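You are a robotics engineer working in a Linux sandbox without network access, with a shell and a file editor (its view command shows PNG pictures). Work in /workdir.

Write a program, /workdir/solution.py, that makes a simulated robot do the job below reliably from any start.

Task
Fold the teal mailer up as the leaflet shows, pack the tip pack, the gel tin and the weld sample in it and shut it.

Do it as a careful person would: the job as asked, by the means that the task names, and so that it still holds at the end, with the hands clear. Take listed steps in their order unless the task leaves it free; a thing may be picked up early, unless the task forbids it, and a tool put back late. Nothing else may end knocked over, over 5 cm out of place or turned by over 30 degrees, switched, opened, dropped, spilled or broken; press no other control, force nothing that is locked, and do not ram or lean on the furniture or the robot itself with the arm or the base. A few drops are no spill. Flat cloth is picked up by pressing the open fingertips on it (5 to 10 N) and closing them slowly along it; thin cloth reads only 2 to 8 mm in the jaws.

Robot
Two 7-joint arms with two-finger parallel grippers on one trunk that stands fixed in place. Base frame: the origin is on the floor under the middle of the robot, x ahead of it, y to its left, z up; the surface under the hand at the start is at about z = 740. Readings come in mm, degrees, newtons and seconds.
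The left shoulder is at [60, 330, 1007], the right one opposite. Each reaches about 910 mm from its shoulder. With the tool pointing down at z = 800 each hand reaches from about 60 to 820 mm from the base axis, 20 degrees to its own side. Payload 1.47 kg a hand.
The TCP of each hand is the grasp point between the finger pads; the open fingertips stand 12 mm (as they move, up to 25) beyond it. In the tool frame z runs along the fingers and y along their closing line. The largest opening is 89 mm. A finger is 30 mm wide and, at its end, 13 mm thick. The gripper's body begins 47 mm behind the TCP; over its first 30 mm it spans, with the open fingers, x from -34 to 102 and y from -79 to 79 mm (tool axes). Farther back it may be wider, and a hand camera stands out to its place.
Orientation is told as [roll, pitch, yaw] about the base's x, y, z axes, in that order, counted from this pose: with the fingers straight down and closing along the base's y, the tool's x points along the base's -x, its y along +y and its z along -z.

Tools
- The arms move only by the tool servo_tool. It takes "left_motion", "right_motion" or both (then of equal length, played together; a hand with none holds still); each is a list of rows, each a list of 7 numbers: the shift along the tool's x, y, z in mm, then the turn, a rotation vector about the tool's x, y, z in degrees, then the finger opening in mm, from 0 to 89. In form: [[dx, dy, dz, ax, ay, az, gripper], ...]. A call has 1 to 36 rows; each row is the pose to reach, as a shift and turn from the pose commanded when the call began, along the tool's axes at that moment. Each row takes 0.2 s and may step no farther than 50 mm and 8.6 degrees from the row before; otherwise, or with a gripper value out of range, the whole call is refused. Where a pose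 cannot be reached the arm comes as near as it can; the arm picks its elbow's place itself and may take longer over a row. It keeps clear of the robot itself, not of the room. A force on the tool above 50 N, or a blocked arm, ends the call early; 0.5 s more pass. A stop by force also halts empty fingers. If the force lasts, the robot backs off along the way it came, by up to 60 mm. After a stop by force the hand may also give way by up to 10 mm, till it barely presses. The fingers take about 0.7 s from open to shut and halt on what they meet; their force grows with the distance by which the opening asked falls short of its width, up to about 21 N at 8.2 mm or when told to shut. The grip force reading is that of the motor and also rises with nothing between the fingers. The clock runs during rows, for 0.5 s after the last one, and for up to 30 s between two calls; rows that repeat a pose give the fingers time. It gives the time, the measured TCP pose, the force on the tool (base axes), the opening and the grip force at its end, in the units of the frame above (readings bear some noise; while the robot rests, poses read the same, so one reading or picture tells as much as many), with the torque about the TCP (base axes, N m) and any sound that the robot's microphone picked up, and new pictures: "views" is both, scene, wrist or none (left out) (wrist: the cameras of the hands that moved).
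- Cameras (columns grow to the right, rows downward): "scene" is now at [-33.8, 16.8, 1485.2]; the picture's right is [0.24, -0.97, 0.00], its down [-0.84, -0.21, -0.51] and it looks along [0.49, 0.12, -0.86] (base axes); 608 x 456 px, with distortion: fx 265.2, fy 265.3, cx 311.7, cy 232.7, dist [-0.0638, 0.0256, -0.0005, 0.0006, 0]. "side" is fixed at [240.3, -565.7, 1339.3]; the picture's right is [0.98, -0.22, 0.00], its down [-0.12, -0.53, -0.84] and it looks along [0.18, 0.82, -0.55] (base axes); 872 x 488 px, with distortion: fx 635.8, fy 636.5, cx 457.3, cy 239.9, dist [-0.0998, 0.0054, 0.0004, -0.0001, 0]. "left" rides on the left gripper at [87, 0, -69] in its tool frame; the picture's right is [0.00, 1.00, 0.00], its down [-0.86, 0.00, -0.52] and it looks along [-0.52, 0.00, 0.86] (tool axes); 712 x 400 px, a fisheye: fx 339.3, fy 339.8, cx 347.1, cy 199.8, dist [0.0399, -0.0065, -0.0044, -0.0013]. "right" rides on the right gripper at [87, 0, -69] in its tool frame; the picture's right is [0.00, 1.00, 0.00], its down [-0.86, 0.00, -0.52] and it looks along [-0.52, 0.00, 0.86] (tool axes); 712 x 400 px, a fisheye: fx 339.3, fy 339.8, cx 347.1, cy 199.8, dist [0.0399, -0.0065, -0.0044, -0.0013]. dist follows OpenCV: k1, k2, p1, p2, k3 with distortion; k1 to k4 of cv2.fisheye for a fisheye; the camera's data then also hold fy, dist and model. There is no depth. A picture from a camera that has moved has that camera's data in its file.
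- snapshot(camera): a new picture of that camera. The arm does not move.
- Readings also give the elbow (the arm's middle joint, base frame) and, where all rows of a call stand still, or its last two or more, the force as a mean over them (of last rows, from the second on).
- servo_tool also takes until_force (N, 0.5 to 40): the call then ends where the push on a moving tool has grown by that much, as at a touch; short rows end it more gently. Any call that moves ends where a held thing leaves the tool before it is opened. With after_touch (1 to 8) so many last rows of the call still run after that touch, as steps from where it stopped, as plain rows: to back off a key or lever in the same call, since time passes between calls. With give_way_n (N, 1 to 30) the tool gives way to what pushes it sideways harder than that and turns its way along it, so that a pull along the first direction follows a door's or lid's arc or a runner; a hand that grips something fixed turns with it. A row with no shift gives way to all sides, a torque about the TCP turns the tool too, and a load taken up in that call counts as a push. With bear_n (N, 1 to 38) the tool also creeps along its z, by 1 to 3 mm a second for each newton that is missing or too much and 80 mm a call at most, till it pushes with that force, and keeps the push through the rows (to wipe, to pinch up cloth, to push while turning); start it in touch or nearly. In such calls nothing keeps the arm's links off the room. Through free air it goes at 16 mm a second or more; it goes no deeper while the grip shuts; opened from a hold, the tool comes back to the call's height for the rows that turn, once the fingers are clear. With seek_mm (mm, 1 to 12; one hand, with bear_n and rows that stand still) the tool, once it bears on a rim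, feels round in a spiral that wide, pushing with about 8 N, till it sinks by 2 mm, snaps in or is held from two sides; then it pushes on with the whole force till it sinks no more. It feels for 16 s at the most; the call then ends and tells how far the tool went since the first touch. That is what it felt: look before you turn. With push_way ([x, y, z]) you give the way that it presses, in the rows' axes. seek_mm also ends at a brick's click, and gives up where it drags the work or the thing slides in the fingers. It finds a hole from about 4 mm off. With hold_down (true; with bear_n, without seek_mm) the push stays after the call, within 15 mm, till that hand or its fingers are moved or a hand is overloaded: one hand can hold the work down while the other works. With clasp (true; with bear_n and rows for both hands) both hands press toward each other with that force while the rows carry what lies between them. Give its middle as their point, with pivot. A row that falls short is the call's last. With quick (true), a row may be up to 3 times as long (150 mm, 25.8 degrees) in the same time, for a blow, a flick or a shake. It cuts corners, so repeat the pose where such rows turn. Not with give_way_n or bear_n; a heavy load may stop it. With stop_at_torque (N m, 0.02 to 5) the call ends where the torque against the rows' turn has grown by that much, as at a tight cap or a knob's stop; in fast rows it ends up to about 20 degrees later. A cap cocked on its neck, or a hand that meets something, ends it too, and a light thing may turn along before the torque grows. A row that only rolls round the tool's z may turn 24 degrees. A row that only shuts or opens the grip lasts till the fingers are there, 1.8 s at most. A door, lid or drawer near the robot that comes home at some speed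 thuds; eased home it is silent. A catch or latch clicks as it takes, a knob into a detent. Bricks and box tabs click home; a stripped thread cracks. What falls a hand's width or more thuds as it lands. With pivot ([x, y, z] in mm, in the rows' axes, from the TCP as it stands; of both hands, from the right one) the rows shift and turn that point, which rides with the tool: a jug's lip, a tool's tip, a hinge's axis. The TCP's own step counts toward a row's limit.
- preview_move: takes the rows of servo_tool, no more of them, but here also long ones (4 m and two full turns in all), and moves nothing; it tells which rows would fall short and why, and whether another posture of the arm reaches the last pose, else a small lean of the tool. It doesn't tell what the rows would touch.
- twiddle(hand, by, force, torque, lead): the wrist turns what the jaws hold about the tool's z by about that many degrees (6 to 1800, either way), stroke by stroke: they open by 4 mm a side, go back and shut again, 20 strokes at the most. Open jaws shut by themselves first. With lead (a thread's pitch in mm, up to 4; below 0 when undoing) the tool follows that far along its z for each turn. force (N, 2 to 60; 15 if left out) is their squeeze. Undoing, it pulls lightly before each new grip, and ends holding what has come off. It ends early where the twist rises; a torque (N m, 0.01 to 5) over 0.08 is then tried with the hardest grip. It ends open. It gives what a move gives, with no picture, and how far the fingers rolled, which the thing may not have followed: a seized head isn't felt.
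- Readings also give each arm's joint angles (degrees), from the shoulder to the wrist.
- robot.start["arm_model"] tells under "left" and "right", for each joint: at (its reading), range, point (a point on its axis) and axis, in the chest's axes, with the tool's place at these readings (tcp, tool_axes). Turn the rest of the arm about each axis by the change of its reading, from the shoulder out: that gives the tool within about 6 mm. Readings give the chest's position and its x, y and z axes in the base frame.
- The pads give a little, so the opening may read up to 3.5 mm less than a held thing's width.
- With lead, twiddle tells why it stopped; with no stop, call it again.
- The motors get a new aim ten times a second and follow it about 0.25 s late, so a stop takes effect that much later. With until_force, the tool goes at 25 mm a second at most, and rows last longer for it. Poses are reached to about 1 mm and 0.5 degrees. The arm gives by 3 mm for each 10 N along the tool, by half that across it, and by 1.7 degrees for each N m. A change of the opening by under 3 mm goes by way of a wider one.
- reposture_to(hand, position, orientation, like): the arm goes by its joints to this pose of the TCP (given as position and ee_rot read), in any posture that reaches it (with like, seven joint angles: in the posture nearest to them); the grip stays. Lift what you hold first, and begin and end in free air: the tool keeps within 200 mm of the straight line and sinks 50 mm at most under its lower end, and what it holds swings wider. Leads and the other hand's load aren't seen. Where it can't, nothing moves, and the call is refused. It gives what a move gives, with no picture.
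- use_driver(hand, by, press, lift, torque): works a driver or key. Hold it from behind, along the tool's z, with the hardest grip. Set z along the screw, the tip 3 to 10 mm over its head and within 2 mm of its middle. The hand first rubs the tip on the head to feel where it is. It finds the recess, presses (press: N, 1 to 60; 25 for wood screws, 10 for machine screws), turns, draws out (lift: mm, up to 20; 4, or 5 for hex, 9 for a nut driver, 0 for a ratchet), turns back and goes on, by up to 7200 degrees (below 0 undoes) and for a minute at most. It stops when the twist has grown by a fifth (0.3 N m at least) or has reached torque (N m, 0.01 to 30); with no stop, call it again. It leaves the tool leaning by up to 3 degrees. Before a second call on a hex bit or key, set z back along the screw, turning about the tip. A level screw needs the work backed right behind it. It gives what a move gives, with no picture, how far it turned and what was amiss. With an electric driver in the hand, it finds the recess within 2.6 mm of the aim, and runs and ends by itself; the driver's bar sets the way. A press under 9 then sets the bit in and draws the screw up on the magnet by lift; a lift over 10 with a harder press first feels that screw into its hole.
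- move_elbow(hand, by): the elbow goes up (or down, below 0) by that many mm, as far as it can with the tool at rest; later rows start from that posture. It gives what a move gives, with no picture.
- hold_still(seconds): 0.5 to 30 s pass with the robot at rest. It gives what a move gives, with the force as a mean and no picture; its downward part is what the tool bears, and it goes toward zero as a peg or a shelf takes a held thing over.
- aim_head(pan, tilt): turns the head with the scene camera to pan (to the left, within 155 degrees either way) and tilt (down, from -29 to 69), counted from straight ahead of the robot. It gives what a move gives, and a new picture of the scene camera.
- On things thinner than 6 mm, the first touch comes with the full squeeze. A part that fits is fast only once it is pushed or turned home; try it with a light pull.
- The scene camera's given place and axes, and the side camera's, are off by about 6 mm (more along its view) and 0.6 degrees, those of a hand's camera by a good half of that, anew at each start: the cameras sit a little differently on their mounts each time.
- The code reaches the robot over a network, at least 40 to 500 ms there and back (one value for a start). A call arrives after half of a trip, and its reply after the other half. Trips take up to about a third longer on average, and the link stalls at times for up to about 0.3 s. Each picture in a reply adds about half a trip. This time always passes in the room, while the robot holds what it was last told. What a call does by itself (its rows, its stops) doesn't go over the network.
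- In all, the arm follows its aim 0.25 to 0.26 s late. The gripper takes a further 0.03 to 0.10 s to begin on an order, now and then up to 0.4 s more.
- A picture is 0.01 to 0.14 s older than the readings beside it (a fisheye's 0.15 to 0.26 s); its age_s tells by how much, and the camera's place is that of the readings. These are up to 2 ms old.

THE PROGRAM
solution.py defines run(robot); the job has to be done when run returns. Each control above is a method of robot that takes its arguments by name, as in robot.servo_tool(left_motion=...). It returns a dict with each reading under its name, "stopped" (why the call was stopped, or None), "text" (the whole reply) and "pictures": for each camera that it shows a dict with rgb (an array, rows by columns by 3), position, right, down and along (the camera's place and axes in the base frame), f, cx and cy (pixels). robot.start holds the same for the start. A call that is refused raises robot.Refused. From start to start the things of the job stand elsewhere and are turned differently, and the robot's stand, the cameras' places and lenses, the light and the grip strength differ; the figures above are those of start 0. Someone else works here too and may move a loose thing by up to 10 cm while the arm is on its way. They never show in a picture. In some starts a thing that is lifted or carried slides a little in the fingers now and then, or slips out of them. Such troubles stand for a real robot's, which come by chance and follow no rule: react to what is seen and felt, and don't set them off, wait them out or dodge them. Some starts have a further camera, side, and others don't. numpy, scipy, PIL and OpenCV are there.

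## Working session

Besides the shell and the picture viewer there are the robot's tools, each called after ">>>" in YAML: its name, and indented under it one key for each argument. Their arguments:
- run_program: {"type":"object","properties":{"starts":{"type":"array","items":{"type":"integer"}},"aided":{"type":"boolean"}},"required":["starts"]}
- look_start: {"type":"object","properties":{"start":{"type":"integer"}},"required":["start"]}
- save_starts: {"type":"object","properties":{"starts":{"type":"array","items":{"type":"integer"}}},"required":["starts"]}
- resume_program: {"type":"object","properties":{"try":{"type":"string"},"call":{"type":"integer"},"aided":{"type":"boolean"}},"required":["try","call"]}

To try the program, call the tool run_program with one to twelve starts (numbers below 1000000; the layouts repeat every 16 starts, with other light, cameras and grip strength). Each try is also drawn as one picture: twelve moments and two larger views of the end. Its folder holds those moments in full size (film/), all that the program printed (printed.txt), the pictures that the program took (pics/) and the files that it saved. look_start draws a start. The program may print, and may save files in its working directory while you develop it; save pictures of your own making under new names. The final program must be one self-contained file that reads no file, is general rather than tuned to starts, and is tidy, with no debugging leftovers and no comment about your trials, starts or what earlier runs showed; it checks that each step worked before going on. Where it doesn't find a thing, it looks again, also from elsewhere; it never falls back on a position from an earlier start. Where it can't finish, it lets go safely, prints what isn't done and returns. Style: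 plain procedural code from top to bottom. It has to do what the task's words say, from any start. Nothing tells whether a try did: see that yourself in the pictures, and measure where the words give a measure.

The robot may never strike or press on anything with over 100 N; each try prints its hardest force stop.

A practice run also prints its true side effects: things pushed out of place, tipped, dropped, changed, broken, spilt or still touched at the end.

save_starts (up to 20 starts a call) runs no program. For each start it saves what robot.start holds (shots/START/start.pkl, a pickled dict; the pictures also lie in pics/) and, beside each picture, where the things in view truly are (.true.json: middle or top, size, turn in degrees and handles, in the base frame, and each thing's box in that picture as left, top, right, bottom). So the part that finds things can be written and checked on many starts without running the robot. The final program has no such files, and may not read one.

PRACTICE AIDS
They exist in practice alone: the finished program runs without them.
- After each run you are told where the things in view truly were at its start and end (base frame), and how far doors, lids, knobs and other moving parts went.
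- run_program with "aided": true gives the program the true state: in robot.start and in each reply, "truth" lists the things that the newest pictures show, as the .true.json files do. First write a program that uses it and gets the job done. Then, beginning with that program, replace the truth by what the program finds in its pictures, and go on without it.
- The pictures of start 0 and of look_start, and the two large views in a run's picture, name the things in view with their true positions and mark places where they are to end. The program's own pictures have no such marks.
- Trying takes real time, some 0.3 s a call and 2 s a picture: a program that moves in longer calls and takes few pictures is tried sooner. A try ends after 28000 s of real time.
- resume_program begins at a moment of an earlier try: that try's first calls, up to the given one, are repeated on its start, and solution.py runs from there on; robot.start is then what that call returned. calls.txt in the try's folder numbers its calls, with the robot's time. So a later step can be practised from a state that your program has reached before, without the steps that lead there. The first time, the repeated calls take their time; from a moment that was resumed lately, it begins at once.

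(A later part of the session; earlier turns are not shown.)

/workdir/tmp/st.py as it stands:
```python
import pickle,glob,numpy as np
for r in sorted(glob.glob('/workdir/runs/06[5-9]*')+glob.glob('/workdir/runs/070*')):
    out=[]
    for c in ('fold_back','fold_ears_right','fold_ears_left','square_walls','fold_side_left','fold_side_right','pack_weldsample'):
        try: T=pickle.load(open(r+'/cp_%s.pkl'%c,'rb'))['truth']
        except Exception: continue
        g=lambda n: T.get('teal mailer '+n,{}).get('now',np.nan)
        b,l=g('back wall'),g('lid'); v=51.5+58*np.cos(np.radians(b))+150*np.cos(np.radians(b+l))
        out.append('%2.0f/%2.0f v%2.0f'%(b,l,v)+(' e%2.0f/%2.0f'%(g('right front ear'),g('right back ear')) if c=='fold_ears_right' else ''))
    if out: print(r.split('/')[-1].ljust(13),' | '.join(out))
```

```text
truly, at the start (base frame, mm): teal mailer middle [548.0, 218.0, 741.0], turned 52.0 degrees; tip pack middle [649.0, -30.0, 748.0], turned -74.0 degrees; teal mailer inside top [545.0, 220.0, 743.0], turned 52.0 degrees; gel tin middle [398.0, -109.0, 749.0], turned -41.0 degrees; weld sample middle [563.0, -55.0, 749.0], turned -126.0 degrees; teal mailer left lid wing middle [359.0, 236.0, 741.0], turned to 0.0 degrees (shut 90.0, open 0.0); teal mailer lid middle [423.0, 317.0, 741.0], turned to -0.0 degrees (shut 90.0, open 0.0); teal mailer left back ear middle [416.0, 179.0, 741.0], turned to 0.0 degrees (shut 90.0, open 0.0); teal mailer back wall middle [485.0, 268.0, 741.0], turned to -0.0 degrees (shut 90.0, open 0.0); teal mailer tuck flap middle [364.0, 364.0, 741.0], turned to -0.0 degrees (shut 90.0, open 0.0); teal mailer left inner wall middle [432.0, 72.0, 741.0], turned to -0.0 degrees (shut 90.0, open 0.0); teal mailer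 left outer wall middle [472.0, 122.0, 741.0], turned to -0.0 degrees (shut 90.0, open 0.0); teal mailer right lid wing middle [487.0, 398.0, 741.0], turned to 0.0 degrees (shut 90.0, open 0.0); teal mailer left wall top middle [452.0, 96.0, 741.0], turned to -0.0 degrees (shut 90.0, open 0.0); teal mailer right back ear middle [556.0, 355.0, 741.0], turned to 0.0 degrees (shut 90.0, open 0.0); teal mailer left front ear middle [540.0, 80.0, 741.0], turned to -0.0 degrees (shut 90.0, open 0.0)
truly, at the end (base frame, mm): teal mailer middle [430.0, 263.0, 741.0], turned -101.0 degrees; tip pack middle [649.0, -30.0, 748.0], turned -74.0 degrees; teal mailer inside top [434.0, 262.0, 743.0], turned -101.0 degrees; gel tin middle [398.0, -109.0, 749.0], turned -41.0 degrees; weld sample middle [563.0, -55.0, 749.0], turned -126.0 degrees; teal mailer left lid wing middle [519.0, 350.0, 848.0], turned to 0.4 degrees (shut 90.0, open 0.0); teal mailer tuck flap middle [509.0, 247.0, 922.0], turned to 1.1 degrees (shut 90.0, open 0.0); teal mailer left front ear middle [385.0, 384.0, 766.0], turned to -30.3 degrees (shut 90.0, open 0.0); teal mailer lid middle [498.0, 249.0, 848.0], turned to 0.5 degrees (shut 90.0, open 0.0); practice torch middle [467.0, 670.0, 801.0], turned -90.0 degrees; teal mailer left back ear middle [482.0, 347.0, 772.0], turned to 81.3 degrees (shut 90.0, open 0.0); teal mailer left inner wall middle [468.0, 445.0, 742.0], turned to -0.0 degrees (shut 90.0, open 0.0); teal mailer left wall top middle [461.0, 415.0, 742.0], turned to 0.1 degrees (shut 90.0, open 0.0); teal mailer left outer wall middle [455.0, 383.0, 742.0], turned to 0.4 degrees (shut 90.0, open 0.0); teal mailer front wall middle [374.0, 274.0, 770.0], turned to 77.7 degrees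 (shut 90.0, open 0.0); teal mailer back wall middle [486.0, 252.0, 770.0], turned to 80.4 degrees (shut 90.0, open 0.0)
truly, parts that move: teal mailer left lid wing turns from 90 (shut) to 0 (open) degrees: 0 at the start, 0 to 0.6 on the way, 0.4 at the end; teal mailer lid turns from 90 (shut) to 0 (open) degrees: -0 at the start, -0.1 to 10.4 on the way, 0.5 at the end; teal mailer left back ear turns from 90 (shut) to 0 (open) degrees: 0 at the start, -21.7 to 143.3 on the way, 81.3 at the end; teal mailer back wall turns from 90 (shut) to 0 (open) degrees: -0 at the start, -0.1 to 145.7 on the way, 80.4 at the end; teal mailer tuck flap turns from 90 (shut) to 0 (open) degrees: -0 at the start, -0 to 3.4 on the way, 1.1 at the end; teal mailer left inner wall turns from 90 (shut) to 0 (open) degrees: -0 at the start, -0 to -0 on the way, -0 at the end; teal mailer left outer wall turns from 90 (shut) to 0 (open) degrees: -0 at the start, -0 to 0.6 on the way, 0.4 at the end; teal mailer right lid wing turns from 90 (shut) to 0 (open) degrees: 0 at the start, 0 to 0.4 on the way, 0.3 at the end
Trouble with turning the left ears in: stopped in row 3 (left hand): the force on the tool passed its limit at 50 N (the readings are from after the stop); the commanded pose is now the measured one.
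Trouble with turning the left ears in: stopped in row 2 (left hand): the force on the tool passed its limit at 66 N (the readings are from after the stop); the commanded pose is now the measured one.
Trouble with turning the left ears in: stopped in row 3 (left hand): the force on the tool passed its limit at 58 N (the readings are from after the stop); the commanded pose is now the measured one.
Trouble with turning the left ears in: stopped in row 2 (left hand): the force on the tool passed its limit at 69 N (the readings are from after the stop); the commanded pose is now the measured one.
Not done: turning the left ears in, and whatever comes after it.

start 152: the program ran to its end; ended at 923 s after 451 calls; force stops 4, the hardest at 62 N; side effects: none; picture: runs/072_start152/film.png
truly, at the start (base frame, mm): teal mailer middle [325.0, 281.0, 741.0], turned -91.0 degrees; tip pack middle [623.0, 97.0, 748.0], turned 41.0 degrees; teal mailer inside top [329.0, 281.0, 743.0], turned -91.0 degrees; gel tin middle [642.0, -60.0, 749.0], turned -179.0 degrees; weld sample middle [447.0, -34.0, 749.0], turned -133.0 degrees; teal mailer left back ear middle [405.0, 392.0, 741.0], turned to 0.0 degrees (shut 90.0, open 0.0); teal mailer left outer wall middle [326.0, 403.0, 741.0], turned to -0.0 degrees (shut 90.0, open 0.0); teal mailer left wall top middle [326.0, 436.0, 741.0], turned to -0.0 degrees (shut 90.0, open 0.0); teal mailer back wall middle [405.0, 280.0, 741.0], turned to -0.0 degrees (shut 90.0, open 0.0); teal mailer left lid wing middle [486.0, 382.0, 741.0], turned to 0.0 degrees (shut 90.0, open 0.0); teal mailer left inner wall middle [327.0, 467.0, 741.0], turned to -0.0 degrees (shut 90.0, open 0.0); teal mailer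 lid middle [484.0, 279.0, 741.0], turned to -0.0 degrees (shut 90.0, open 0.0); teal mailer left front ear middle [247.0, 394.0, 741.0], turned to -0.0 degrees (shut 90.0, open 0.0); teal mailer front wall middle [244.0, 282.0, 741.0], turned to -0.0 degrees (shut 90.0, open 0.0); teal mailer tuck flap middle [559.0, 278.0, 741.0], turned to -0.0 degrees (shut 90.0, open 0.0); teal mailer right back ear middle [403.0, 167.0, 741.0], turned to 0.0 degrees (shut 90.0, open 0.0)
truly, at the end (base frame, mm): teal mailer middle [382.0, 263.0, 741.0], turned -105.0 degrees; tip pack middle [623.0, 97.0, 748.0], turned 41.0 degrees; teal mailer inside top [386.0, 262.0, 743.0], turned -105.0 degrees; gel tin middle [642.0, -60.0, 749.0], turned -179.0 degrees; weld sample middle [447.0, -34.0, 749.0], turned -133.0 degrees; teal mailer left lid wing middle [474.0, 345.0, 848.0], turned to 0.1 degrees (shut 90.0, open 0.0); teal mailer tuck flap middle [456.0, 243.0, 923.0], turned to 1.1 degrees (shut 90.0, open 0.0); teal mailer lid middle [447.0, 246.0, 848.0], turned to 2.3 degrees (shut 90.0, open 0.0); teal mailer left front ear middle [345.0, 387.0, 766.0], turned to -23.3 degrees (shut 90.0, open 0.0); teal mailer left back ear middle [439.0, 344.0, 772.0], turned to 80.9 degrees (shut 90.0, open 0.0); practice torch middle [416.0, 670.0, 801.0], turned -90.0 degrees; teal mailer left inner wall middle [429.0, 443.0, 742.0], turned to -0.0 degrees (shut 90.0, open 0.0); teal mailer left wall top middle [421.0, 413.0, 742.0], turned to 0.1 degrees (shut 90.0, open 0.0); teal mailer left outer wall middle [413.0, 381.0, 742.0], turned to 0.1 degrees (shut 90.0, open 0.0); teal mailer front wall middle [325.0, 278.0, 769.0], turned to 74.7 degrees (shut 90.0, open 0.0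); teal mailer back wall middle [436.0, 248.0, 770.0], turned to 80.2 degrees (shut 90.0, open 0.0)
truly, parts that move: teal mailer left back ear turns from 90 (shut) to 0 (open) degrees: 0 at the start, -24.2 to 144.4 on the way, 80.9 at the end; teal mailer left outer wall turns from 90 (shut) to 0 (open) degrees: -0 at the start, -0 to 0.9 on the way, 0.1 at the end; teal mailer left wall top turns from 90 (shut) to 0 (open) degrees: -0 at the start, -0 to 0.1 on the way, 0.1 at the end; teal mailer back wall turns from 90 (shut) to 0 (open) degrees: -0 at the start, -0 to 146.8 on the way, 80.2 at the end; teal mailer left lid wing turns from 90 (shut) to 0 (open) degrees: 0 at the start, 0 to 0.1 on the way, 0.1 at the end; teal mailer left inner wall turns from 90 (shut) to 0 (open) degrees: -0 at the start, -0 to -0 on the way, -0 at the end; teal mailer lid turns from 90 (shut) to 0 (open) degrees: -0 at the start, -0.2 to 14.7 on the way, 2.3 at the end; teal mailer left front ear turns from 90 (shut) to 0 (open) degrees: -0 at the start, -59.2 to 0.1 on the way, -23.3 at the end
Trouble with turning the left ears in: stopped in row 3 (left hand): the force on the tool passed its limit at 50 N (the readings are from after the stop); the commanded pose is now the measured one.
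Trouble with turning the left ears in: stopped in row 3 (left hand): the force on the tool passed its limit at 56 N (the readings are from after the stop); the commanded pose is now the measured one.
Trouble with turning the left ears in: stopped in row 2 (left hand): the force on the tool passed its limit at 62 N (the readings are from after the stop); the commanded pose is now the measured one.
Trouble with turning the left ears in: stopped in row 3 (left hand): the force on the tool passed its limit at 55 N (the readings are from after the stop); the commanded pose is now the measured one.
Not done: turning the left ears in, and whatever comes after it.

start 153: the program ran to its end; ended at 1618 s after 846 calls; force stops 0; side effects: none; picture: runs/072_start153/film.png
truly, at the start (base frame, mm): teal mailer middle [339.0, 279.0, 741.0], turned -72.0 degrees; tip pack middle [280.0, -48.0, 748.0], turned 10.0 degrees; teal mailer inside top [343.0, 280.0, 743.0], turned -72.0 degrees; gel tin middle [336.0, -122.0, 749.0], turned -141.0 degrees; weld sample middle [524.0, -73.0, 749.0], turned -49.0 degrees; teal mailer left lid wing middle [458.0, 427.0, 741.0], turned to 0.0 degrees (shut 90.0, open 0.0); teal mailer left back ear middle [379.0, 410.0, 741.0], turned to 0.0 degrees (shut 90.0, open 0.0); teal mailer lid middle [490.0, 328.0, 741.0], turned to -0.0 degrees (shut 90.0, open 0.0); teal mailer tuck flap middle [562.0, 352.0, 741.0], turned to -0.0 degrees (shut 90.0, open 0.0); teal mailer back wall middle [416.0, 304.0, 741.0], turned to -0.0 degrees (shut 90.0, open 0.0); teal mailer left outer wall middle [301.0, 395.0, 741.0], turned to -0.0 degrees (shut 90.0, open 0.0); practice torch middle [366.0, 670.0, 801.0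], turned -90.0 degrees; teal mailer left wall top middle [291.0, 426.0, 741.0], turned to -0.0 degrees (shut 90.0, open 0.0); teal mailer left inner wall middle [281.0, 456.0, 741.0], turned to -0.0 degrees (shut 90.0, open 0.0); teal mailer right lid wing middle [523.0, 231.0, 741.0], turned to 0.0 degrees (shut 90.0, open 0.0); teal mailer right inner wall middle [397.0, 102.0, 741.0], turned to -0.0 degrees (shut 90.0, open 0.0)
truly, at the end (base frame, mm): teal mailer middle [362.0, 238.0, 741.0], turned -107.0 degrees; tip pack middle [376.0, 282.0, 751.0], turned -19.0 degrees; teal mailer inside top [365.0, 237.0, 743.0], turned -107.0 degrees; gel tin middle [350.0, 196.0, 752.0], turned -81.0 degrees; weld sample middle [362.0, 242.0, 752.0], turned -18.0 degrees; teal mailer left wall top middle [388.0, 324.0, 800.0], turned to 77.7 degrees (shut 90.0, open 0.0); teal mailer left front ear middle [358.0, 334.0, 771.0], turned to 89.4 degrees (shut 90.0, open 0.0); teal mailer left outer wall middle [389.0, 327.0, 771.0], turned to 89.6 degrees (shut 90.0, open 0.0); teal mailer left lid wing middle [387.0, 315.0, 776.0], turned to 92.0 degrees (shut 90.0, open 0.0); practice torch middle [366.0, 670.0, 801.0], turned -90.0 degrees; teal mailer left inner wall middle [387.0, 321.0, 773.0], turned to 101.5 degrees (shut 90.0, open 0.0); teal mailer left back ear middle [416.0, 316.0, 769.0], turned to 89.5 degrees (shut 90.0, open 0.0); teal mailer lid middle [362.0, 238.0, 797.0], turned to 91.3 degrees (shut 90.0, open 0.0); teal mailer front wall middle [310.0, 254.0, 770.0], turned to 84.9 degrees (shut 90.0, open 0.0); teal mailer tuck flap middle [315.0, 253.0, 769.0], turned to 88.1 degrees (shut 90.0, open 0.0); teal mailer back wall middle [410.0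, 223.0, 771.0], turned to 91.3 degrees (shut 90.0, open 0.0)
truly, parts that move: teal mailer left lid wing turns from 90 (shut) to 0 (open) degrees: 0 at the start, 0 to 162.3 on the way, 92 at the end; teal mailer left back ear turns from 90 (shut) to 0 (open) degrees: 0 at the start, -19.7 to 143.5 on the way, 89.5 at the end; teal mailer lid turns from 90 (shut) to 0 (open) degrees: -0 at the start, -1.7 to 91.3 on the way, 91.3 at the end; teal mailer tuck flap turns from 90 (shut) to 0 (open) degrees: -0 at the start, -0.9 to 116.7 on the way, 88.1 at the end; teal mailer back wall turns from 90 (shut) to 0 (open) degrees: -0 at the start, -0 to 144.9 on the way, 91.3 at the end; teal mailer left outer wall turns from 90 (shut) to 0 (open) degrees: -0 at the start, -0 to 90.5 on the way, 89.6 at the end; teal mailer left wall top turns from 90 (shut) to 0 (open) degrees: -0 at the start, -0 to 85.4 on the way, 77.7 at the end; teal mailer left inner wall turns from 90 (shut) to 0 (open) degrees: -0 at the start, -14.3 to 118.3 on the way, 101.5 at the end
Trouble with shutting the lid: the lid stands at 46 degrees.
The mailer is folded, packed and shut.

start 154: the program ran to its end; ended at 1446 s after 758 calls; force stops 0; side effects: none; picture: runs/072_start154/film.png
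truly, at the start (base frame, mm): teal mailer middle [325.0, 155.0, 741.0], turned -68.0 degrees; tip pack middle [324.0, -168.0, 748.0], turned 170.0 degrees; teal mailer inside top [329.0, 157.0, 743.0], turned -68.0 degrees; gel tin middle [426.0, -144.0, 749.0], turned 2.0 degrees; weld sample middle [534.0, -118.0, 749.0], turned -175.0 degrees; teal mailer right inner wall middle [394.0, -18.0, 741.0], turned to -0.0 degrees (shut 90.0, open 0.0); teal mailer back wall middle [400.0, 185.0, 741.0], turned to -0.0 degrees (shut 90.0, open 0.0); teal mailer lid middle [473.0, 214.0, 741.0], turned to -0.0 degrees (shut 90.0, open 0.0); teal mailer left back ear middle [357.0, 289.0, 741.0], turned to 0.0 degrees (shut 90.0, open 0.0); teal mailer left lid wing middle [435.0, 310.0, 741.0], turned to 0.0 degrees (shut 90.0, open 0.0); teal mailer right wall top middle [382.0, 11.0, 741.0], turned to -0.0 degrees (shut 90.0, open 0.0); teal mailer tuck flap middle [543.0, 242.0, 741.0], turned to -0.0 degrees (shut 90.0, open 0.0); teal mailer right back ear middle [440.0, 80.0, 741.0], turned to 0.0 degrees (shut 90.0, open 0.0); teal mailer right lid wing middle [511.0, 119.0, 741.0], turned to 0.0 degrees (shut 90.0, open 0.0); teal mailer left outer wall middle [279.0, 269.0, 741.0], turned to -0.0 degrees (shut 90.0, open 0.0); teal mailer right outer wall middle [370.0, 41.0, 741.0], turned to -0.0 degrees (shut 90.0, open 0.0)
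truly, at the end (base frame, mm): teal mailer middle [360.0, 190.0, 741.0], turned -119.0 degrees; tip pack middle [381.0, 229.0, 751.0], turned 152.0 degrees; teal mailer inside top [363.0, 188.0, 743.0], turned -119.0 degrees; gel tin middle [257.0, 93.0, 749.0], turned 3.0 degrees; weld sample middle [534.0, -118.0, 749.0], turned -175.0 degrees; practice torch middle [366.0, 570.0, 801.0], turned -90.0 degrees; teal mailer left lid wing middle [464.0, 251.0, 849.0], turned to 0.1 degrees (shut 90.0, open 0.0); teal mailer left wall top middle [403.0, 269.0, 800.0], turned to 78.9 degrees (shut 90.0, open 0.0); teal mailer tuck flap middle [419.0, 158.0, 924.0], turned to 1.0 degrees (shut 90.0, open 0.0); teal mailer right lid wing middle [365.0, 70.0, 849.0], turned to 0.3 degrees (shut 90.0, open 0.0); teal mailer left front ear middle [377.0, 284.0, 770.0], turned to 89.4 degrees (shut 90.0, open 0.0); teal mailer left outer wall middle [405.0, 272.0, 771.0], turned to 89.6 degrees (shut 90.0, open 0.0); teal mailer left inner wall middle [401.0, 266.0, 773.0], turned to 100.2 degrees (shut 90.0, open 0.0); teal mailer left back ear middle [431.0, 254.0, 771.0], turned to 89.4 degrees (shut 90.0, open 0.0); teal mailer lid middle [414.0, 160.0, 849.0], turned to 1.3 degrees (shut 90.0, open 0.0); teal mailer front wall middle [314.0, 215.0, 770.0], turned to 88.1 degrees (shut 90.0, open 0.0)
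truly, parts that move: teal mailer right inner wall turns from 90 (shut) to 0 (open) degrees: -0 at the start, -10 to 117.3 on the way, 93.9 at the end; teal mailer back wall turns from 90 (shut) to 0 (open) degrees: -0 at the start, -0 to 146.2 on the way, 83.8 at the end; teal mailer lid turns from 90 (shut) to 0 (open) degrees: -0 at the start, -0.1 to 14.3 on the way, 1.3 at the end; teal mailer left back ear turns from 90 (shut) to 0 (open) degrees: 0 at the start, -23 to 142.7 on the way, 89.4 at the end; teal mailer left lid wing turns from 90 (shut) to 0 (open) degrees: 0 at the start, 0 to 0.1 on the way, 0.1 at the end; teal mailer right wall top turns from 90 (shut) to 0 (open) degrees: -0 at the start, -0.5 to 91.6 on the way, 85.3 at the end; teal mailer tuck flap turns from 90 (shut) to 0 (open) degrees: -0 at the start, -0 to 5.3 on the way, 1 at the end; teal mailer right back ear turns from 90 (shut) to 0 (open) degrees: 0 at the start, -23 to 148 on the way, 89.4 at the end
Trouble with packing the tip pack: forced.
Trouble with packing the gel tin: forced.
Trouble with packing the gel tin: the gel tin has moved.
Trouble with packing the gel tin: the gel tin has moved.
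Trouble with packing the gel tin: the gel tin has moved.
Not done: packing the gel tin, and whatever comes after it.

start 155: the program ran to its end; ended at 1275 s after 761 calls; force stops 0; side effects: none; picture: runs/072_start155/film.png
truly, at the start (base frame, mm): teal mailer middle [367.0, 165.0, 741.0], turned -90.0 degrees; tip pack middle [251.0, -191.0, 748.0], turned -174.0 degrees; teal mailer inside top [371.0, 165.0, 743.0], turned -90.0 degrees; gel tin middle [353.0, -122.0, 749.0], turned 15.0 degrees; weld sample middle [273.0, -77.0, 749.0], turned -141.0 degrees; teal mailer back wall middle [447.0, 165.0, 741.0], turned to -0.0 degrees (shut 90.0, open 0.0); teal mailer lid middle [526.0, 166.0, 741.0], turned to -0.0 degrees (shut 90.0, open 0.0); teal mailer right back ear middle [446.0, 53.0, 741.0], turned to 0.0 degrees (shut 90.0, open 0.0); teal mailer left back ear middle [445.0, 278.0, 741.0], turned to 0.0 degrees (shut 90.0, open 0.0); teal mailer right lid wing middle [527.0, 63.0, 741.0], turned to 0.0 degrees (shut 90.0, open 0.0); teal mailer right outer wall middle [367.0, 42.0, 741.0], turned to -0.0 degrees (shut 90.0, open 0.0); teal mailer left lid wing middle [526.0, 269.0, 741.0], turned to 0.0 degrees (shut 90.0, open 0.0); teal mailer left outer wall middle [366.0, 287.0, 741.0], turned to -0.0 degrees (shut 90.0, open 0.0); teal mailer front wall middle [286.0, 165.0, 741.0], turned to 0.0 degrees (shut 90.0, open 0.0); teal mailer right wall top middle [367.0, 10.0, 741.0], turned to -0.0 degrees (shut 90.0, open 0.0); teal mailer tuck flap middle [601.0, 166.0, 741.0], turned to -0.0 degrees (shut 90.0, open 0.0)
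truly, at the end (base frame, mm): teal mailer middle [368.0, 255.0, 741.0], turned -105.0 degrees; tip pack middle [375.0, 298.0, 751.0], turned 165.0 degrees; teal mailer inside top [372.0, 254.0, 743.0], turned -105.0 degrees; gel tin middle [357.0, 215.0, 752.0], turned 74.0 degrees; weld sample middle [364.0, 257.0, 752.0], turned -11.0 degrees; teal mailer left wall top middle [391.0, 342.0, 800.0], turned to 79.7 degrees (shut 90.0, open 0.0); practice torch middle [366.0, 620.0, 801.0], turned -90.0 degrees; teal mailer left lid wing middle [390.0, 334.0, 776.0], turned to 89.9 degrees (shut 90.0, open 0.0); teal mailer left outer wall middle [392.0, 345.0, 771.0], turned to 89.6 degrees (shut 90.0, open 0.0); teal mailer left inner wall middle [390.0, 339.0, 773.0], turned to 99.5 degrees (shut 90.0, open 0.0); teal mailer left front ear middle [361.0, 350.0, 770.0], turned to 89.4 degrees (shut 90.0, open 0.0); teal mailer left back ear middle [418.0, 335.0, 769.0], turned to 89.5 degrees (shut 90.0, open 0.0); teal mailer lid middle [368.0, 255.0, 797.0], turned to 91.3 degrees (shut 90.0, open 0.0); teal mailer front wall middle [317.0, 268.0, 770.0], turned to 86.7 degrees (shut 90.0, open 0.0); teal mailer tuck flap middle [321.0, 267.0, 769.0], turned to 88.2 degrees (shut 90.0, open 0.0); teal mailer back wall middle [417.0, 242.0, 771.0], turned to 91.3 degrees (shut 90.0, open 0.0)
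truly, parts that move: teal mailer back wall turns from 90 (shut) to 0 (open) degrees: -0 at the start, -0 to 146 on the way, 91.3 at the end; teal mailer lid turns from 90 (shut) to 0 (open) degrees: -0 at the start, -2.8 to 91.3 on the way, 91.3 at the end; teal mailer right back ear turns from 90 (shut) to 0 (open) degrees: 0 at the start, -22.5 to 142.6 on the way, 89.5 at the end; teal mailer left back ear turns from 90 (shut) to 0 (open) degrees: 0 at the start, -22.5 to 145.3 on the way, 89.5 at the end; teal mailer right lid wing turns from 90 (shut) to 0 (open) degrees: 0 at the start, 0 to 165.9 on the way, 93.2 at the end; teal mailer right outer wall turns from 90 (shut) to 0 (open) degrees: -0 at the start, -0.3 to 90.5 on the way, 89.6 at the end; teal mailer left lid wing turns from 90 (shut) to 0 (open) degrees: 0 at the start, 0 to 159.5 on the way, 89.9 at the end; teal mailer left outer wall turns from 90 (shut) to 0 (open) degrees: -0 at the start, -0 to 90.5 on the way, 89.6 at the end
The mailer is folded, packed and shut.

start 156: the program ran to its end; ended at 2080 s after 975 calls; force stops 0; side effects: none; picture: runs/072_start156/film.png
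truly, at the start (base frame, mm): teal mailer middle [402.0, 185.0, 741.0], turned -52.0 degrees; tip pack middle [287.0, -97.0, 748.0], turned -6.0 degrees; teal mailer inside top [405.0, 187.0, 743.0], turned -52.0 degrees; gel tin middle [444.0, -77.0, 749.0], turned -74.0 degrees; weld sample middle [545.0, -191.0, 749.0], turned 178.0 degrees; teal mailer back wall middle [465.0, 235.0, 741.0], turned to -0.0 degrees (shut 90.0, open 0.0); teal mailer left back ear middle [394.0, 322.0, 741.0], turned to 0.0 degrees (shut 90.0, open 0.0); teal mailer lid middle [527.0, 284.0, 741.0], turned to -0.0 degrees (shut 90.0, open 0.0); teal mailer left lid wing middle [463.0, 365.0, 741.0], turned to 0.0 degrees (shut 90.0, open 0.0); teal mailer left outer wall middle [326.0, 281.0, 741.0], turned to -0.0 degrees (shut 90.0, open 0.0); teal mailer right front ear middle [409.0, 48.0, 741.0], turned to -0.0 degrees (shut 90.0, open 0.0); teal mailer right inner wall middle [517.0, 39.0, 741.0], turned to -0.0 degrees (shut 90.0, open 0.0); teal mailer tuck flap middle [586.0, 330.0, 741.0], turned to -0.0 degrees (shut 90.0, open 0.0); teal mailer left wall top middle [306.0, 306.0, 741.0], turned to -0.0 degrees (shut 90.0, open 0.0); teal mailer right wall top middle [498.0, 63.0, 741.0], turned to -0.0 degrees (shut 90.0, open 0.0); teal mailer right back ear middle [533.0, 146.0, 741.0], turned to 0.0 degrees (shut 90.0, open 0.0)
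truly, at the end (base frame, mm): teal mailer middle [354.0, 238.0, 741.0], turned -107.0 degrees; tip pack middle [332.0, 177.0, 751.0], turned -16.0 degrees; teal mailer inside top [358.0, 236.0, 743.0], turned -107.0 degrees; gel tin middle [339.0, 193.0, 769.0], turned -13.0 degrees; weld sample middle [357.0, 239.0, 752.0], turned 163.0 degrees; practice torch middle [367.0, 620.0, 801.0], turned -90.0 degrees; teal mailer left wall top middle [380.0, 324.0, 800.0], turned to 83.8 degrees (shut 90.0, open 0.0); teal mailer left lid wing middle [375.0, 317.0, 788.0], turned to 90.7 degrees (shut 90.0, open 0.0); teal mailer left outer wall middle [381.0, 327.0, 771.0], turned to 89.5 degrees (shut 90.0, open 0.0); teal mailer left front ear middle [350.0, 333.0, 771.0], turned to 89.4 degrees (shut 90.0, open 0.0); teal mailer left inner wall middle [379.0, 320.0, 772.0], turned to 95.4 degrees (shut 90.0, open 0.0); teal mailer left back ear middle [408.0, 316.0, 769.0], turned to 89.5 degrees (shut 90.0, open 0.0); teal mailer lid middle [355.0, 237.0, 809.0], turned to 77.7 degrees (shut 90.0, open 0.0); teal mailer tuck flap middle [307.0, 252.0, 793.0], turned to 97.5 degrees (shut 90.0, open 0.0); teal mailer front wall middle [303.0, 253.0, 770.0], turned to 84.8 degrees (shut 90.0, open 0.0); teal mailer back wall middle [403.0, 223.0, 771.0], turned to 91.3 degrees (shut 90.0, open 0.0)
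truly, parts that move: teal mailer back wall turns from 90 (shut) to 0 (open) degrees: -0 at the start, -0 to 146.6 on the way, 91.3 at the end; teal mailer left back ear turns from 90 (shut) to 0 (open) degrees: 0 at the start, -24.1 to 147.3 on the way, 89.5 at the end; teal mailer lid turns from 90 (shut) to 0 (open) degrees: -0 at the start, -3 to 78.2 on the way, 77.7 at the end; teal mailer left lid wing turns from 90 (shut) to 0 (open) degrees: 0 at the start, 0 to 159.5 on the way, 90.7 at the end; teal mailer left outer wall turns from 90 (shut) to 0 (open) degrees: -0 at the start, -0.1 to 90.5 on the way, 89.5 at the end; teal mailer right front ear turns from 90 (shut) to 0 (open) degrees: -0 at the start, -36 to 149.4 on the way, 89.4 at the end; teal mailer right inner wall turns from 90 (shut) to 0 (open) degrees: -0 at the start, -8.6 to 111.5 on the way, 91.6 at the end; teal mailer tuck flap turns from 90 (shut) to 0 (open) degrees: -0 at the start, -0 to 113.3 on the way, 97.5 at the end
Trouble with packing the tip pack: forced.
Trouble with packing the gel tin: forced.
Trouble with packing the weld sample: the weld sample has moved.
Trouble with packing the weld sample: the weld sample is not in the fingers.
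Trouble with shutting the lid: the lid does not go down.
Trouble with shutting the lid: the lid does not go down.
Trouble with shutting the lid: the lid does not go down.
Trouble with shutting the lid: the lid does not go down.
Not done: shutting the lid, and whatever comes after it.

start 157: the program ran to its end; ended at 1822 s after 986 calls; force stops 0; side effects: none; picture: runs/072_start157/film.png
truly, at the start (base frame, mm): teal mailer middle [322.0, 253.0, 741.0], turned -81.0 degrees; tip pack middle [559.0, -61.0, 748.0], turned 146.0 degrees; teal mailer inside top [326.0, 253.0, 743.0], turned -81.0 degrees; gel tin middle [412.0, -13.0, 749.0], turned 152.0 degrees; weld sample middle [265.0, -24.0, 749.0], turned -129.0 degrees; teal mailer back wall middle [401.0, 265.0, 741.0], turned to -0.0 degrees (shut 90.0, open 0.0); teal mailer left back ear middle [382.0, 376.0, 741.0], turned to 0.0 degrees (shut 90.0, open 0.0); teal mailer lid middle [479.0, 278.0, 741.0], turned to -0.0 degrees (shut 90.0, open 0.0); teal mailer left outer wall middle [302.0, 373.0, 741.0], turned to -0.0 degrees (shut 90.0, open 0.0); teal mailer right back ear middle [418.0, 154.0, 741.0], turned to 0.0 degrees (shut 90.0, open 0.0); teal mailer front wall middle [242.0, 240.0, 741.0], turned to 0.0 degrees (shut 90.0, open 0.0); teal mailer left lid wing middle [463.0, 380.0, 741.0], turned to 0.0 degrees (shut 90.0, open 0.0); teal mailer right inner wall middle [351.0, 69.0, 741.0], turned to -0.0 degrees (shut 90.0, open 0.0); teal mailer right outer wall middle [341.0, 132.0, 741.0], turned to -0.0 degrees (shut 90.0, open 0.0); teal mailer left wall top middle [297.0, 405.0, 741.0], turned to -0.0 degrees (shut 90.0, open 0.0); teal mailer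 right lid wing middle [496.0, 176.0, 741.0], turned to 0.0 degrees (shut 90.0, open 0.0)
truly, at the end (base frame, mm): teal mailer middle [360.0, 261.0, 741.0], turned -102.0 degrees; tip pack middle [358.0, 211.0, 751.0], turned 167.0 degrees; teal mailer inside top [364.0, 260.0, 743.0], turned -102.0 degrees; gel tin middle [355.0, 257.0, 752.0], turned -111.0 degrees; weld sample middle [368.0, 301.0, 752.0], turned -12.0 degrees; teal mailer left wall top middle [379.0, 349.0, 800.0], turned to 81.9 degrees (shut 90.0, open 0.0); teal mailer left lid wing middle [378.0, 340.0, 776.0], turned to 91.4 degrees (shut 90.0, open 0.0); teal mailer left outer wall middle [379.0, 352.0, 771.0], turned to 89.6 degrees (shut 90.0, open 0.0); teal mailer left inner wall middle [378.0, 345.0, 772.0], turned to 97.3 degrees (shut 90.0, open 0.0); teal mailer left front ear middle [347.0, 355.0, 771.0], turned to 89.4 degrees (shut 90.0, open 0.0); teal mailer left back ear middle [406.0, 343.0, 769.0], turned to 89.5 degrees (shut 90.0, open 0.0); practice torch middle [367.0, 670.0, 801.0], turned -90.0 degrees; teal mailer lid middle [360.0, 261.0, 797.0], turned to 91.3 degrees (shut 90.0, open 0.0); teal mailer back wall middle [409.0, 250.0, 771.0], turned to 91.3 degrees (shut 90.0, open 0.0); teal mailer tuck flap middle [312.0, 271.0, 769.0], turned to 88.1 degrees (shut 90.0, open 0.0); teal mailer front wall middle [306.0, 272.0, 770.0], turned to 84.0 degrees (shut 90.0, open 0.0)
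truly, parts that move: teal mailer back wall turns from 90 (shut) to 0 (open) degrees: -0 at the start, -0 to 145.9 on the way, 91.3 at the end; teal mailer left back ear turns from 90 (shut) to 0 (open) degrees: 0 at the start, -22.3 to 144.7 on the way, 89.5 at the end; teal mailer lid turns from 90 (shut) to 0 (open) degrees: -0 at the start, -0.2 to 91.3 on the way, 91.3 at the end; teal mailer left outer wall turns from 90 (shut) to 0 (open) degrees: -0 at the start, -0.1 to 90.5 on the way, 89.6 at the end; teal mailer right back ear turns from 90 (shut) to 0 (open) degrees: 0 at the start, -22.3 to 138.5 on the way, 89.4 at the end; teal mailer front wall turns from 90 (shut) to 0 (open) degrees: 0 at the start, 0 to 146.9 on the way, 84 at the end; teal mailer left lid wing turns from 90 (shut) to 0 (open) degrees: 0 at the start, 0 to 161.7 on the way, 91.4 at the end; teal mailer right inner wall turns from 90 (shut) to 0 (open) degrees: -0 at the start, -4.4 to 116.4 on the way, 91.9 at the end
Trouble with packing the tip pack: forced.
Trouble with packing the gel tin: forced.
Trouble with packing the weld sample: forced.
Trouble with packing the weld sample: the weld sample lies too near the box.
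Trouble with folding the lid's right wing: the right lid wing stands at 27 degrees.
The mailer is folded, packed and shut.
```

```bash
cd /workdir; grep -h PLAN runs/072*/log.txt | tr '\n' ' '; echo; for s in 151 152; do sed -n '/checkpoint fold_ears_right/,/PRINT/p' runs/072_start$s/log.txt | cut -c1-200 | tail -22; done; python3 - <<'E'
s=open('/workdir/tmp/st.py').read().replace("glob.glob('/workdir/runs/06[5-9]*')+glob.glob('/workdir/runs/070*')","glob.glob('/workdir/runs/072*')"); exec(s)
E
```

```text
PLAN {'extra': 14, 'refuse': True, 'slip': False} PLAN {'extra': 14, 'refuse': False, 'slip': False} PLAN {'extra': 5, 'refuse': False, 'slip': False} PLAN {'extra': 14, 'refuse': False, 'slip': False} PLAN {'extra': 8, 'refuse': True, 'slip': True} PLAN {'extra': 8, 'refuse': True, 'slip': True} PLAN {'extra': 0, 'refuse': True, 'slip': False} PLAN {'extra': 8, 'refuse': False, 'slip': False} PLAN {'extra': 0, 'refuse': False, 'slip': True} PLAN {'extra': 11, 'refuse': False, 'slip': False} PLAN {'extra': 14, 'refuse': True, 'slip': True} PLAN {'extra': 11, 'refuse': True, 'slip': True} 
898 press_on<fold_ears r [ 44 -14  76] F [ 0 -1  0] g 0.0 gf23 e2.5   
902 press_on<fold_ears r [ 44 -14  10] F [-1  1 -1] g 0.0 gf23 e1.4   
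903 press_on<fold_ears r [ 43 -13   4] F [ 1 -1  4] g 0.0 gf23 e2.9 right front ear:84  
905 bear<press_on r [ 43 -13   3] F [ 3 -1  9] g 0.0 gf23 e6.2   
906 bear<press_on r [ 42 -13   3] F [ 5 -1 14] g 0.0 gf23 e9.9   
907 bear<press_on r [ 42 -13   3] F [ 7 -2 18] g 0.0 gf24 e14.1 y:262  
908 bear<press_on r [ 41 -12   3] F [ 9 -3 24] g 0.0 gf21 e17.4   
911 travel<push_ear l [-142   86   52] F [-1  0  1] g 0.3 gf23 e2.2   
914 push_ear<fold_ears l [-112   24   21] F [-2  0  1] g 0.3 gf23 e2.0 back wall:92, left back ear:80  
920 push_ear<fold_ears l [-111   23   21] F [-2  0  1] g 0.3 gf23 e1.4 left back ear:82  
922 push_ear<fold_ears l [-170   13  121] F [ 0  0 -1] g 0.3 gf23 e0.8 back wall:86, left back ear:46  
924 hover<hover l [-169   12  270] F [1 0 0] g 0.3 gf22 e1.7   
929 travel<hover l [-170    0  121] F [0 1 0] g 0.3 gf23 e1.1   
  posture left [-31  -5   1 141  41  52  96]
  look look<look err [-0.9  0.1 -0.1] {} mis 0.01 {'left back ear': 46} 3s
936 travel<push_ear l [-157   54   49] F [-1  0 -1] g 0.3 gf23 e1.6 y:264  
940 push_ear<fold_ears l [-66  18  18] F [-1  0  0] g 0.3 gf23 e1.3 back wall:82, left back ear:143  
946 push_ear<fold_ears l [-99  20  18] F [-1  0  0] g 0.3 gf23 e0.6 back wall:81, left back ear:99  
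948 push_ear<fold_ears l [-159   11  117] F [0 0 0] g 0.3 gf23 e1.1 left back ear:81  
950 travel<push_ear l [-122  -94   46] F [1 1 0] g 0.3 gf22 e1.0   
951 push_ear<fold_ears l [-123  -92   38] F [-2 -3  7] g 0.8 e0.0 front wall:78, left front ear:-33, x:425, y:262  stops so far: 1, the hardest at 50 N | stopped in row 3 (left hand): the force on the
PRINT Trouble with turning the left ears in: stopped in row 3 (left hand): the force on the tool passed its limit at 50 N (the readings are from after the stop); the commanded pose is now the measured
577 fold_ears<achieve r [ 43 -35  85] F [0 0 0] g 0.0 gf23 e0.7   
579 press_on<fold_ears r [ 42 -12  75] F [0 0 1] g 0.0 gf23 e1.6   
582 press_on<fold_ears r [ 42 -13  10] F [0 0 1] g 0.0 gf22 e1.3   
584 press_on<fold_ears r [ 42 -14   3] F [2 2 4] g 0.0 gf23 e3.1 right front ear:84  
584 bear<press_on r [ 40 -13   3] F [ 3 -1 10] g 0.0 gf22 e6.6 y:262  
585 bear<press_on r [ 40 -13   3] F [ 7 -1 16] g 0.0 gf23 e10.2   
586 bear<press_on r [ 39 -13   2] F [ 9  0 23] g 0.0 gf22 e14.0   
588 travel<push_ear l [-141   81   53] F [0 1 0] g 0.0 gf23 e4.0   
592 push_ear<fold_ears l [-111   23   22] F [-1  0 -1] g 0.0 gf23 e2.0 back wall:91, left back ear:82, y:264  
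597 push_ear<fold_ears l [-110   23   22] F [-1  0  1] g 0.0 gf23 e1.0 left back ear:85  
599 push_ear<fold_ears l [-170   12  124] F [0 0 0] g 0.0 gf23 e2.5 back wall:87, left back ear:46  
600 hover<hover l [-170   10  272] F [0 0 0] g 0.0 gf23 e3.2   
605 travel<hover l [-173   -1  120] F [ 0 -1 -1] g 0.0 gf22 e3.2   
  posture left [-35  -9   2 145  39  55  92]
  look look<look err [-1.5 -0.7 -0.1] {} mis 0.01 {'left back ear': 47} 2s
610 travel<push_ear l [-155   51   49] F [0 0 0] g 0.0 gf22 e1.7   
613 push_ear<fold_ears l [-66  19  18] F [ 0 -1 -1] g 0.0 gf23 e2.0 back wall:82, left back ear:144  
618 push_ear<fold_ears l [-100   21   17] F [0 0 0] g 0.0 gf22 e1.9 left back ear:98  
619 push_ear<fold_ears l [-159   11  119] F [-1  0  0] g 0.0 gf23 e1.3 left back ear:81  
621 travel<push_ear l [-128  -92   48] F [-1  0  1] g 0.0 gf23 e2.9   
622 push_ear<fold_ears l [-126  -90   34] F [-1  0 -1] g 0.0 e0.0 front wall:75, left front ear:-21, x:380, yaw:-105  stops so far: 1, the hardest at 50 N | stopped in row 3 (left hand): the force on 
PRINT Trouble with turning the left ears in: stopped in row 3 (left hand): the force on the tool passed its limit at 50 N (the readings are from after the stop); the commanded pose is now the measured
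072_start135  87/ 1 v60 | 79/ 0 v89 e84/82 | 81/ 0 v84 | 87/ 2 v58 | 85/ 1 v69 | 85/ 1 v67 | 85/ 1 v67
072_start144  86/ 1 v61 | 79/ 0 v91 e85/82 | 81/ 0 v82 | 87/ 1 v60 | 87/ 1 v60 | 84/ 1 v69
072_start148  85/ 1 v66 | 78/ 0 v94 e84/82 | 79/ 0 v91 | 85/ 1 v65 | 85/ 1 v66 | 84/ 1 v70 | 84/ 1 v70
072_start149  85/ 1 v67 | 78/ 0 v96 e83/81 | 79/ 0 v89 | 85/ 1 v65 | 82/ 1 v78 | 83/ 1 v73 | 83/ 1 v73
072_start150  85/ 1 v66 | 78/ 0 v94 e83/81 | 80/ 0 v87 | 85/ 1 v65 | 85/ 1 v66 | 83/ 1 v73
072_start151  86/ 1 v63 | 78/ 1 v92 e86/83
072_start152  86/ 4 v55 | 78/ 2 v87 e86/81
072_start153  85/ 1 v65 | 78/ 0 v93 e86/81 | 80/ 0 v88 | 86/ 2 v63 | 86/ 1 v64 | 84/ 1 v72 | 84/ 1 v72
072_start154  86/ 2 v62 | 78/ 0 v93 e84/83 | 81/ 0 v84 | 86/ 2 v60 | 83/ 1 v74 | 84/ 1 v71
072_start155  86/ 1 v64 | 78/ 1 v92 e84/81 | 80/ 0 v86 | 86/ 2 v62 | 85/ 1 v66 | 84/ 1 v72 | 84/ 1 v72
072_start156  86/ 1 v61 | 76/-0 v104 e85/80 | 80/-0 v87 | 87/ 1 v59 | 87/ 1 v60 | 86/ 1 v63 | 86/ 1 v63
072_start157  87/ 9 v40 | 76/ 9 v80 e86/78 | 80/ 8 v65 | 87/ 9 v39 | 84/ 8 v50 | 84/ 8 v51 | 84/ 9 v50
```

```bash
cd /workdir && sed -n '/checkpoint fold_side_right/,$p' runs/072_start144/log.txt | sed 's/stops so far: 1, the hardest at 50 N//' | grep -v "hover<hover\|let_go" | cut -c1-190 | head -75
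```

```text
== checkpoint fold_side_right 1015.7 real 1537 err [-1.1  0.   0.8] {'left back ear': -7, 'right back ear': -8}
1023 travel<hover l [-223  -57  328] F [0 0 0] g 88.5 e0.2   
  posture left [ 17 -26 -30 120 -13  84  81]
1033 travel<hover r [407 138 329] F [-1  0  0] g 89.0 e0.2   
  posture right [-116   28  146  120  -15   84  125]
  item tip pack scene [324. -48. 165.] ([325.0, -50.0, 748.0], 165.0, 0) score 0.87
1046 travel<hover r [284  20 119] F [ 1 -1  0] g 66.0 e1.3   
  posture right [-65  21 113 141 -25  50 -98]
  item tip pack right [324. -48. 165.] ([325.0, -50.0, 748.0], 165.0, 0) score 0.95
1051 pick<pack r [284  20  78] F [0 0 0] g 66.0 e0.8   
  item tip pack right [324. -48. 165.] ([325.0, -50.0, 748.0], 165.0, 0) score 0.89
1056 pick<pack r [285  20  39] F [ 0  0 -1] g 66.0 e0.9   
  item tip pack right [324. -48. 165.] ([325.0, -50.0, 748.0], 165.0, 0) score 0.76
1061 pick<pack r [284  20  33] F [0 0 0] g 66.0 e0.8   
1063 pick<pack r [284  20   8] F [0 0 1] g 66.0 e1.1   
1064 pick<pack r [284  20   3] F [0 0 0] g 39.9 gf24 e0.9   
1066 pick<pack r [284  20  88] F [ 0  0 -1] g 39.9 gf24 e0.3   
1068 lay_in<lay_in r [284  20  87] F [0 0 0] g 39.9 gf24 e0.4   
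1069 travel<lay_in r [249 -10  91] F [0 0 0] g 39.9 gf24 e1.1   
  look lay_in<lay_in err [-1.6 -0.9  0.1] {'left back ear': -8, 'right front ear': -7, 'right back ear': -9} mis 0.01 {} 2s
1074 travel<lay_in r [199 -10  91] F [ 0 -1 -1] g 39.9 gf24 e1.2   
1076 lay_in<lay_in r [-39  -2  91] F [-1  1 -2] g 39.9 gf24 e1.5   
  look look<look err [-1.5  0.2  0.5] {'left back ear': -8, 'right front ear': -7, 'right back ear': -9} mis 0.00 {} 1s
1084 lay_in<lay_in r [-43  -1  15] F [1 1 1] g 39.9 gf24 e2.8   
1086 lay_in<lay_in r [-42  -3  15] F [-1  0  1] g 44.6 e0.0    | stopped in row 1 (right hand): the force on the tool passed its limit at 50 N (the readings are from after the stop); the com
PRINT Trouble with packing the tip pack: stopped in row 1 (right hand): the force on the tool passed its limit at 50 N (the readings are from after the stop); the commanded pose is now the m
1106 travel<hover r [407 141 328] F [-1  0  1] g 88.3 e0.9   
  posture right [-117   27  147  120  -14   84  125]
  look look_afresh<achieve err [-0.9 -0.6  0.3] {'left back ear': -9, 'right front ear': -7, 'right back ear': -9} mis 0.00 {'back wall': 84, 'base': 2, 'front wall': 88, 'lid': 3} 45s
1133 travel<hover r [251 -20 130] F [0 0 0] g 88.3 e0.8   
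  posture right [-69  21 126 148 -40  40 -74]
1136 travel<has_arrived r [ -1 -20 130] F [ 0 -1  0] g 88.3 e0.6   
  look has_arrived<has_arrived err [-0.7  1.   0.6] {'left back ear': -9, 'right front ear': -7, 'right back ear': -9} mis 0.01 {} 1s
1141 has_arrived<has_arrived r [249 -20 130] F [0 1 0] g 88.3 e0.9   
ARRIVED tip pack True {'tip': ([-44, 0, 11], -90, 0), 'gel': ([176, 202, 9], -17, 0), 'wel': ([236, 283, 9], -106, 0)}
== checkpoint pack_tippack 1142.6 real 1725 err [-0.7  1.   0.6] {'left back ear': -9, 'right front ear': -7, 'right back ear': -9}
1151 travel<hover r [408 140 329] F [ 0 -1  0] g 88.3 e0.2   
  posture right [-116   28  147  120  -15   84  126]
  item gel tin scene [528.   3.   0.] ([529.0, 3.0, 749.0], -124.0, 0) score 0.85
1163 travel<hover r [176 202 119] F [1 0 0] g 72.3 e1.0   
  posture right [ -4  34  48  98 -29  61 -52]
  item gel tin right [531.   3.   0.] ([529.0, 3.0, 749.0], -124.0, 0) score 0.89
1166 pick<pack r [176 204  79] F [1 0 0] g 72.3 e1.0   
  item gel tin right [528.   3.   0.] ([529.0, 3.0, 749.0], -124.0, 0) score 0.88
1170 pick<pack r [176 202  39] F [ 0 -1  0] g 72.3 e0.7   
  item gel tin right None ([442.0, 7.0, 749.0], -120.0, 0) score 0.00
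PRINT Trouble with packing the gel tin: the gel tin has moved.
1184 travel<hover r [408 140 329] F [1 0 0] g 88.2 e0.3   
  posture right [-114   28  146  120  -16   84  126]
  look look_afresh<achieve err [-0.9 -0.7  0.2] {'left back ear': -9, 'right front ear': -8, 'right back ear': -10} mis 0.00 {'back wall': 84, 'base': 2, 'front wall': 88, 'lid': 3} 18s
  item gel tin scene [441.   6.   0.] ([442.0, 7.0, 749.0], -120.0, 0) score 0.87
1211 travel<hover r [197 118 119] F [0 0 0] g 72.5 e1.0   
  posture right [-18  28  66 115 -31  57  87]
  item gel tin right [441.   6.   0.] ([442.0, 7.0, 749.0], -120.0, 0) score 0.58
1214 pick<pack r [196 118  79] F [ 0 -1  0] g 72.5 e0.6   
  item gel tin right [444.   6.   0.] ([442.0, 7.0, 749.0], -120.0, 0) score 0.36
1218 pick<pack r [195 121  39] F [1 0 0] g 72.5 e0.9   
  item gel tin right None ([442.0, 7.0, 749.0], -120.0, 0) score 0.07
PRINT Trouble with packing the gel tin: the gel tin has moved.
1230 travel<hover r [405 143 328] F [0 0 0] g 88.3 e0.8   
  posture right [-114   28  146  120  -16   84  126]
  look look_afresh<achieve err [-0.6 -1.   0.3] {'left back ear': -9, 'right front ear': -8, 'right back ear': -10} mis 0.00 {'back wall': 84, 'base': 2, 'front wall': 88, 'lid': 3} 12s
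  item gel tin scene [441.   6.   0.] ([442.0, 7.0, 749.0], -120.0, 0) score 0.87
1253 travel<hover r [196 117 119] F [1 0 0] g 72.3 e1.0   
  posture right [-18  29  66 115 -32  57  87]
  item gel tin right [441.   6.   0.] ([442.0, 7.0, 749.0], -120.0, 0) score 0.58
1256 pick<pack r [196 117  79] F [0 0 0] g 72.3 e1.4   
  item gel tin right [444.   6.   0.] ([442.0, 7.0, 749.0], -120.0, 0) score 0.38
1260 pick<pack r [195 120  39] F [0 0 0] g 72.3 e1.2   
  item gel tin right None ([442.0, 7.0, 749.0], -120.0, 0) score 0.07
PRINT Trouble with packing the gel tin: the gel tin has moved.
1272 travel<hover r [405 141 328] F [ 0 -1  0] g 88.5 e0.8   
  posture right [-116   28  147  120  -15   84  126]
  look look_afresh<achieve err [-0.6 -0.8  0.3] {'left back ear': -10, 'left wall top': -7, 'right front ear': -8, 'right back ear': -10} mis 0.00 {'back wall': 84, 'base': 2, 'front wall': 
  item gel tin scene [441.   6.   0.] ([442.0, 7.0, 749.0], -120.0, 0) score 0.87
```

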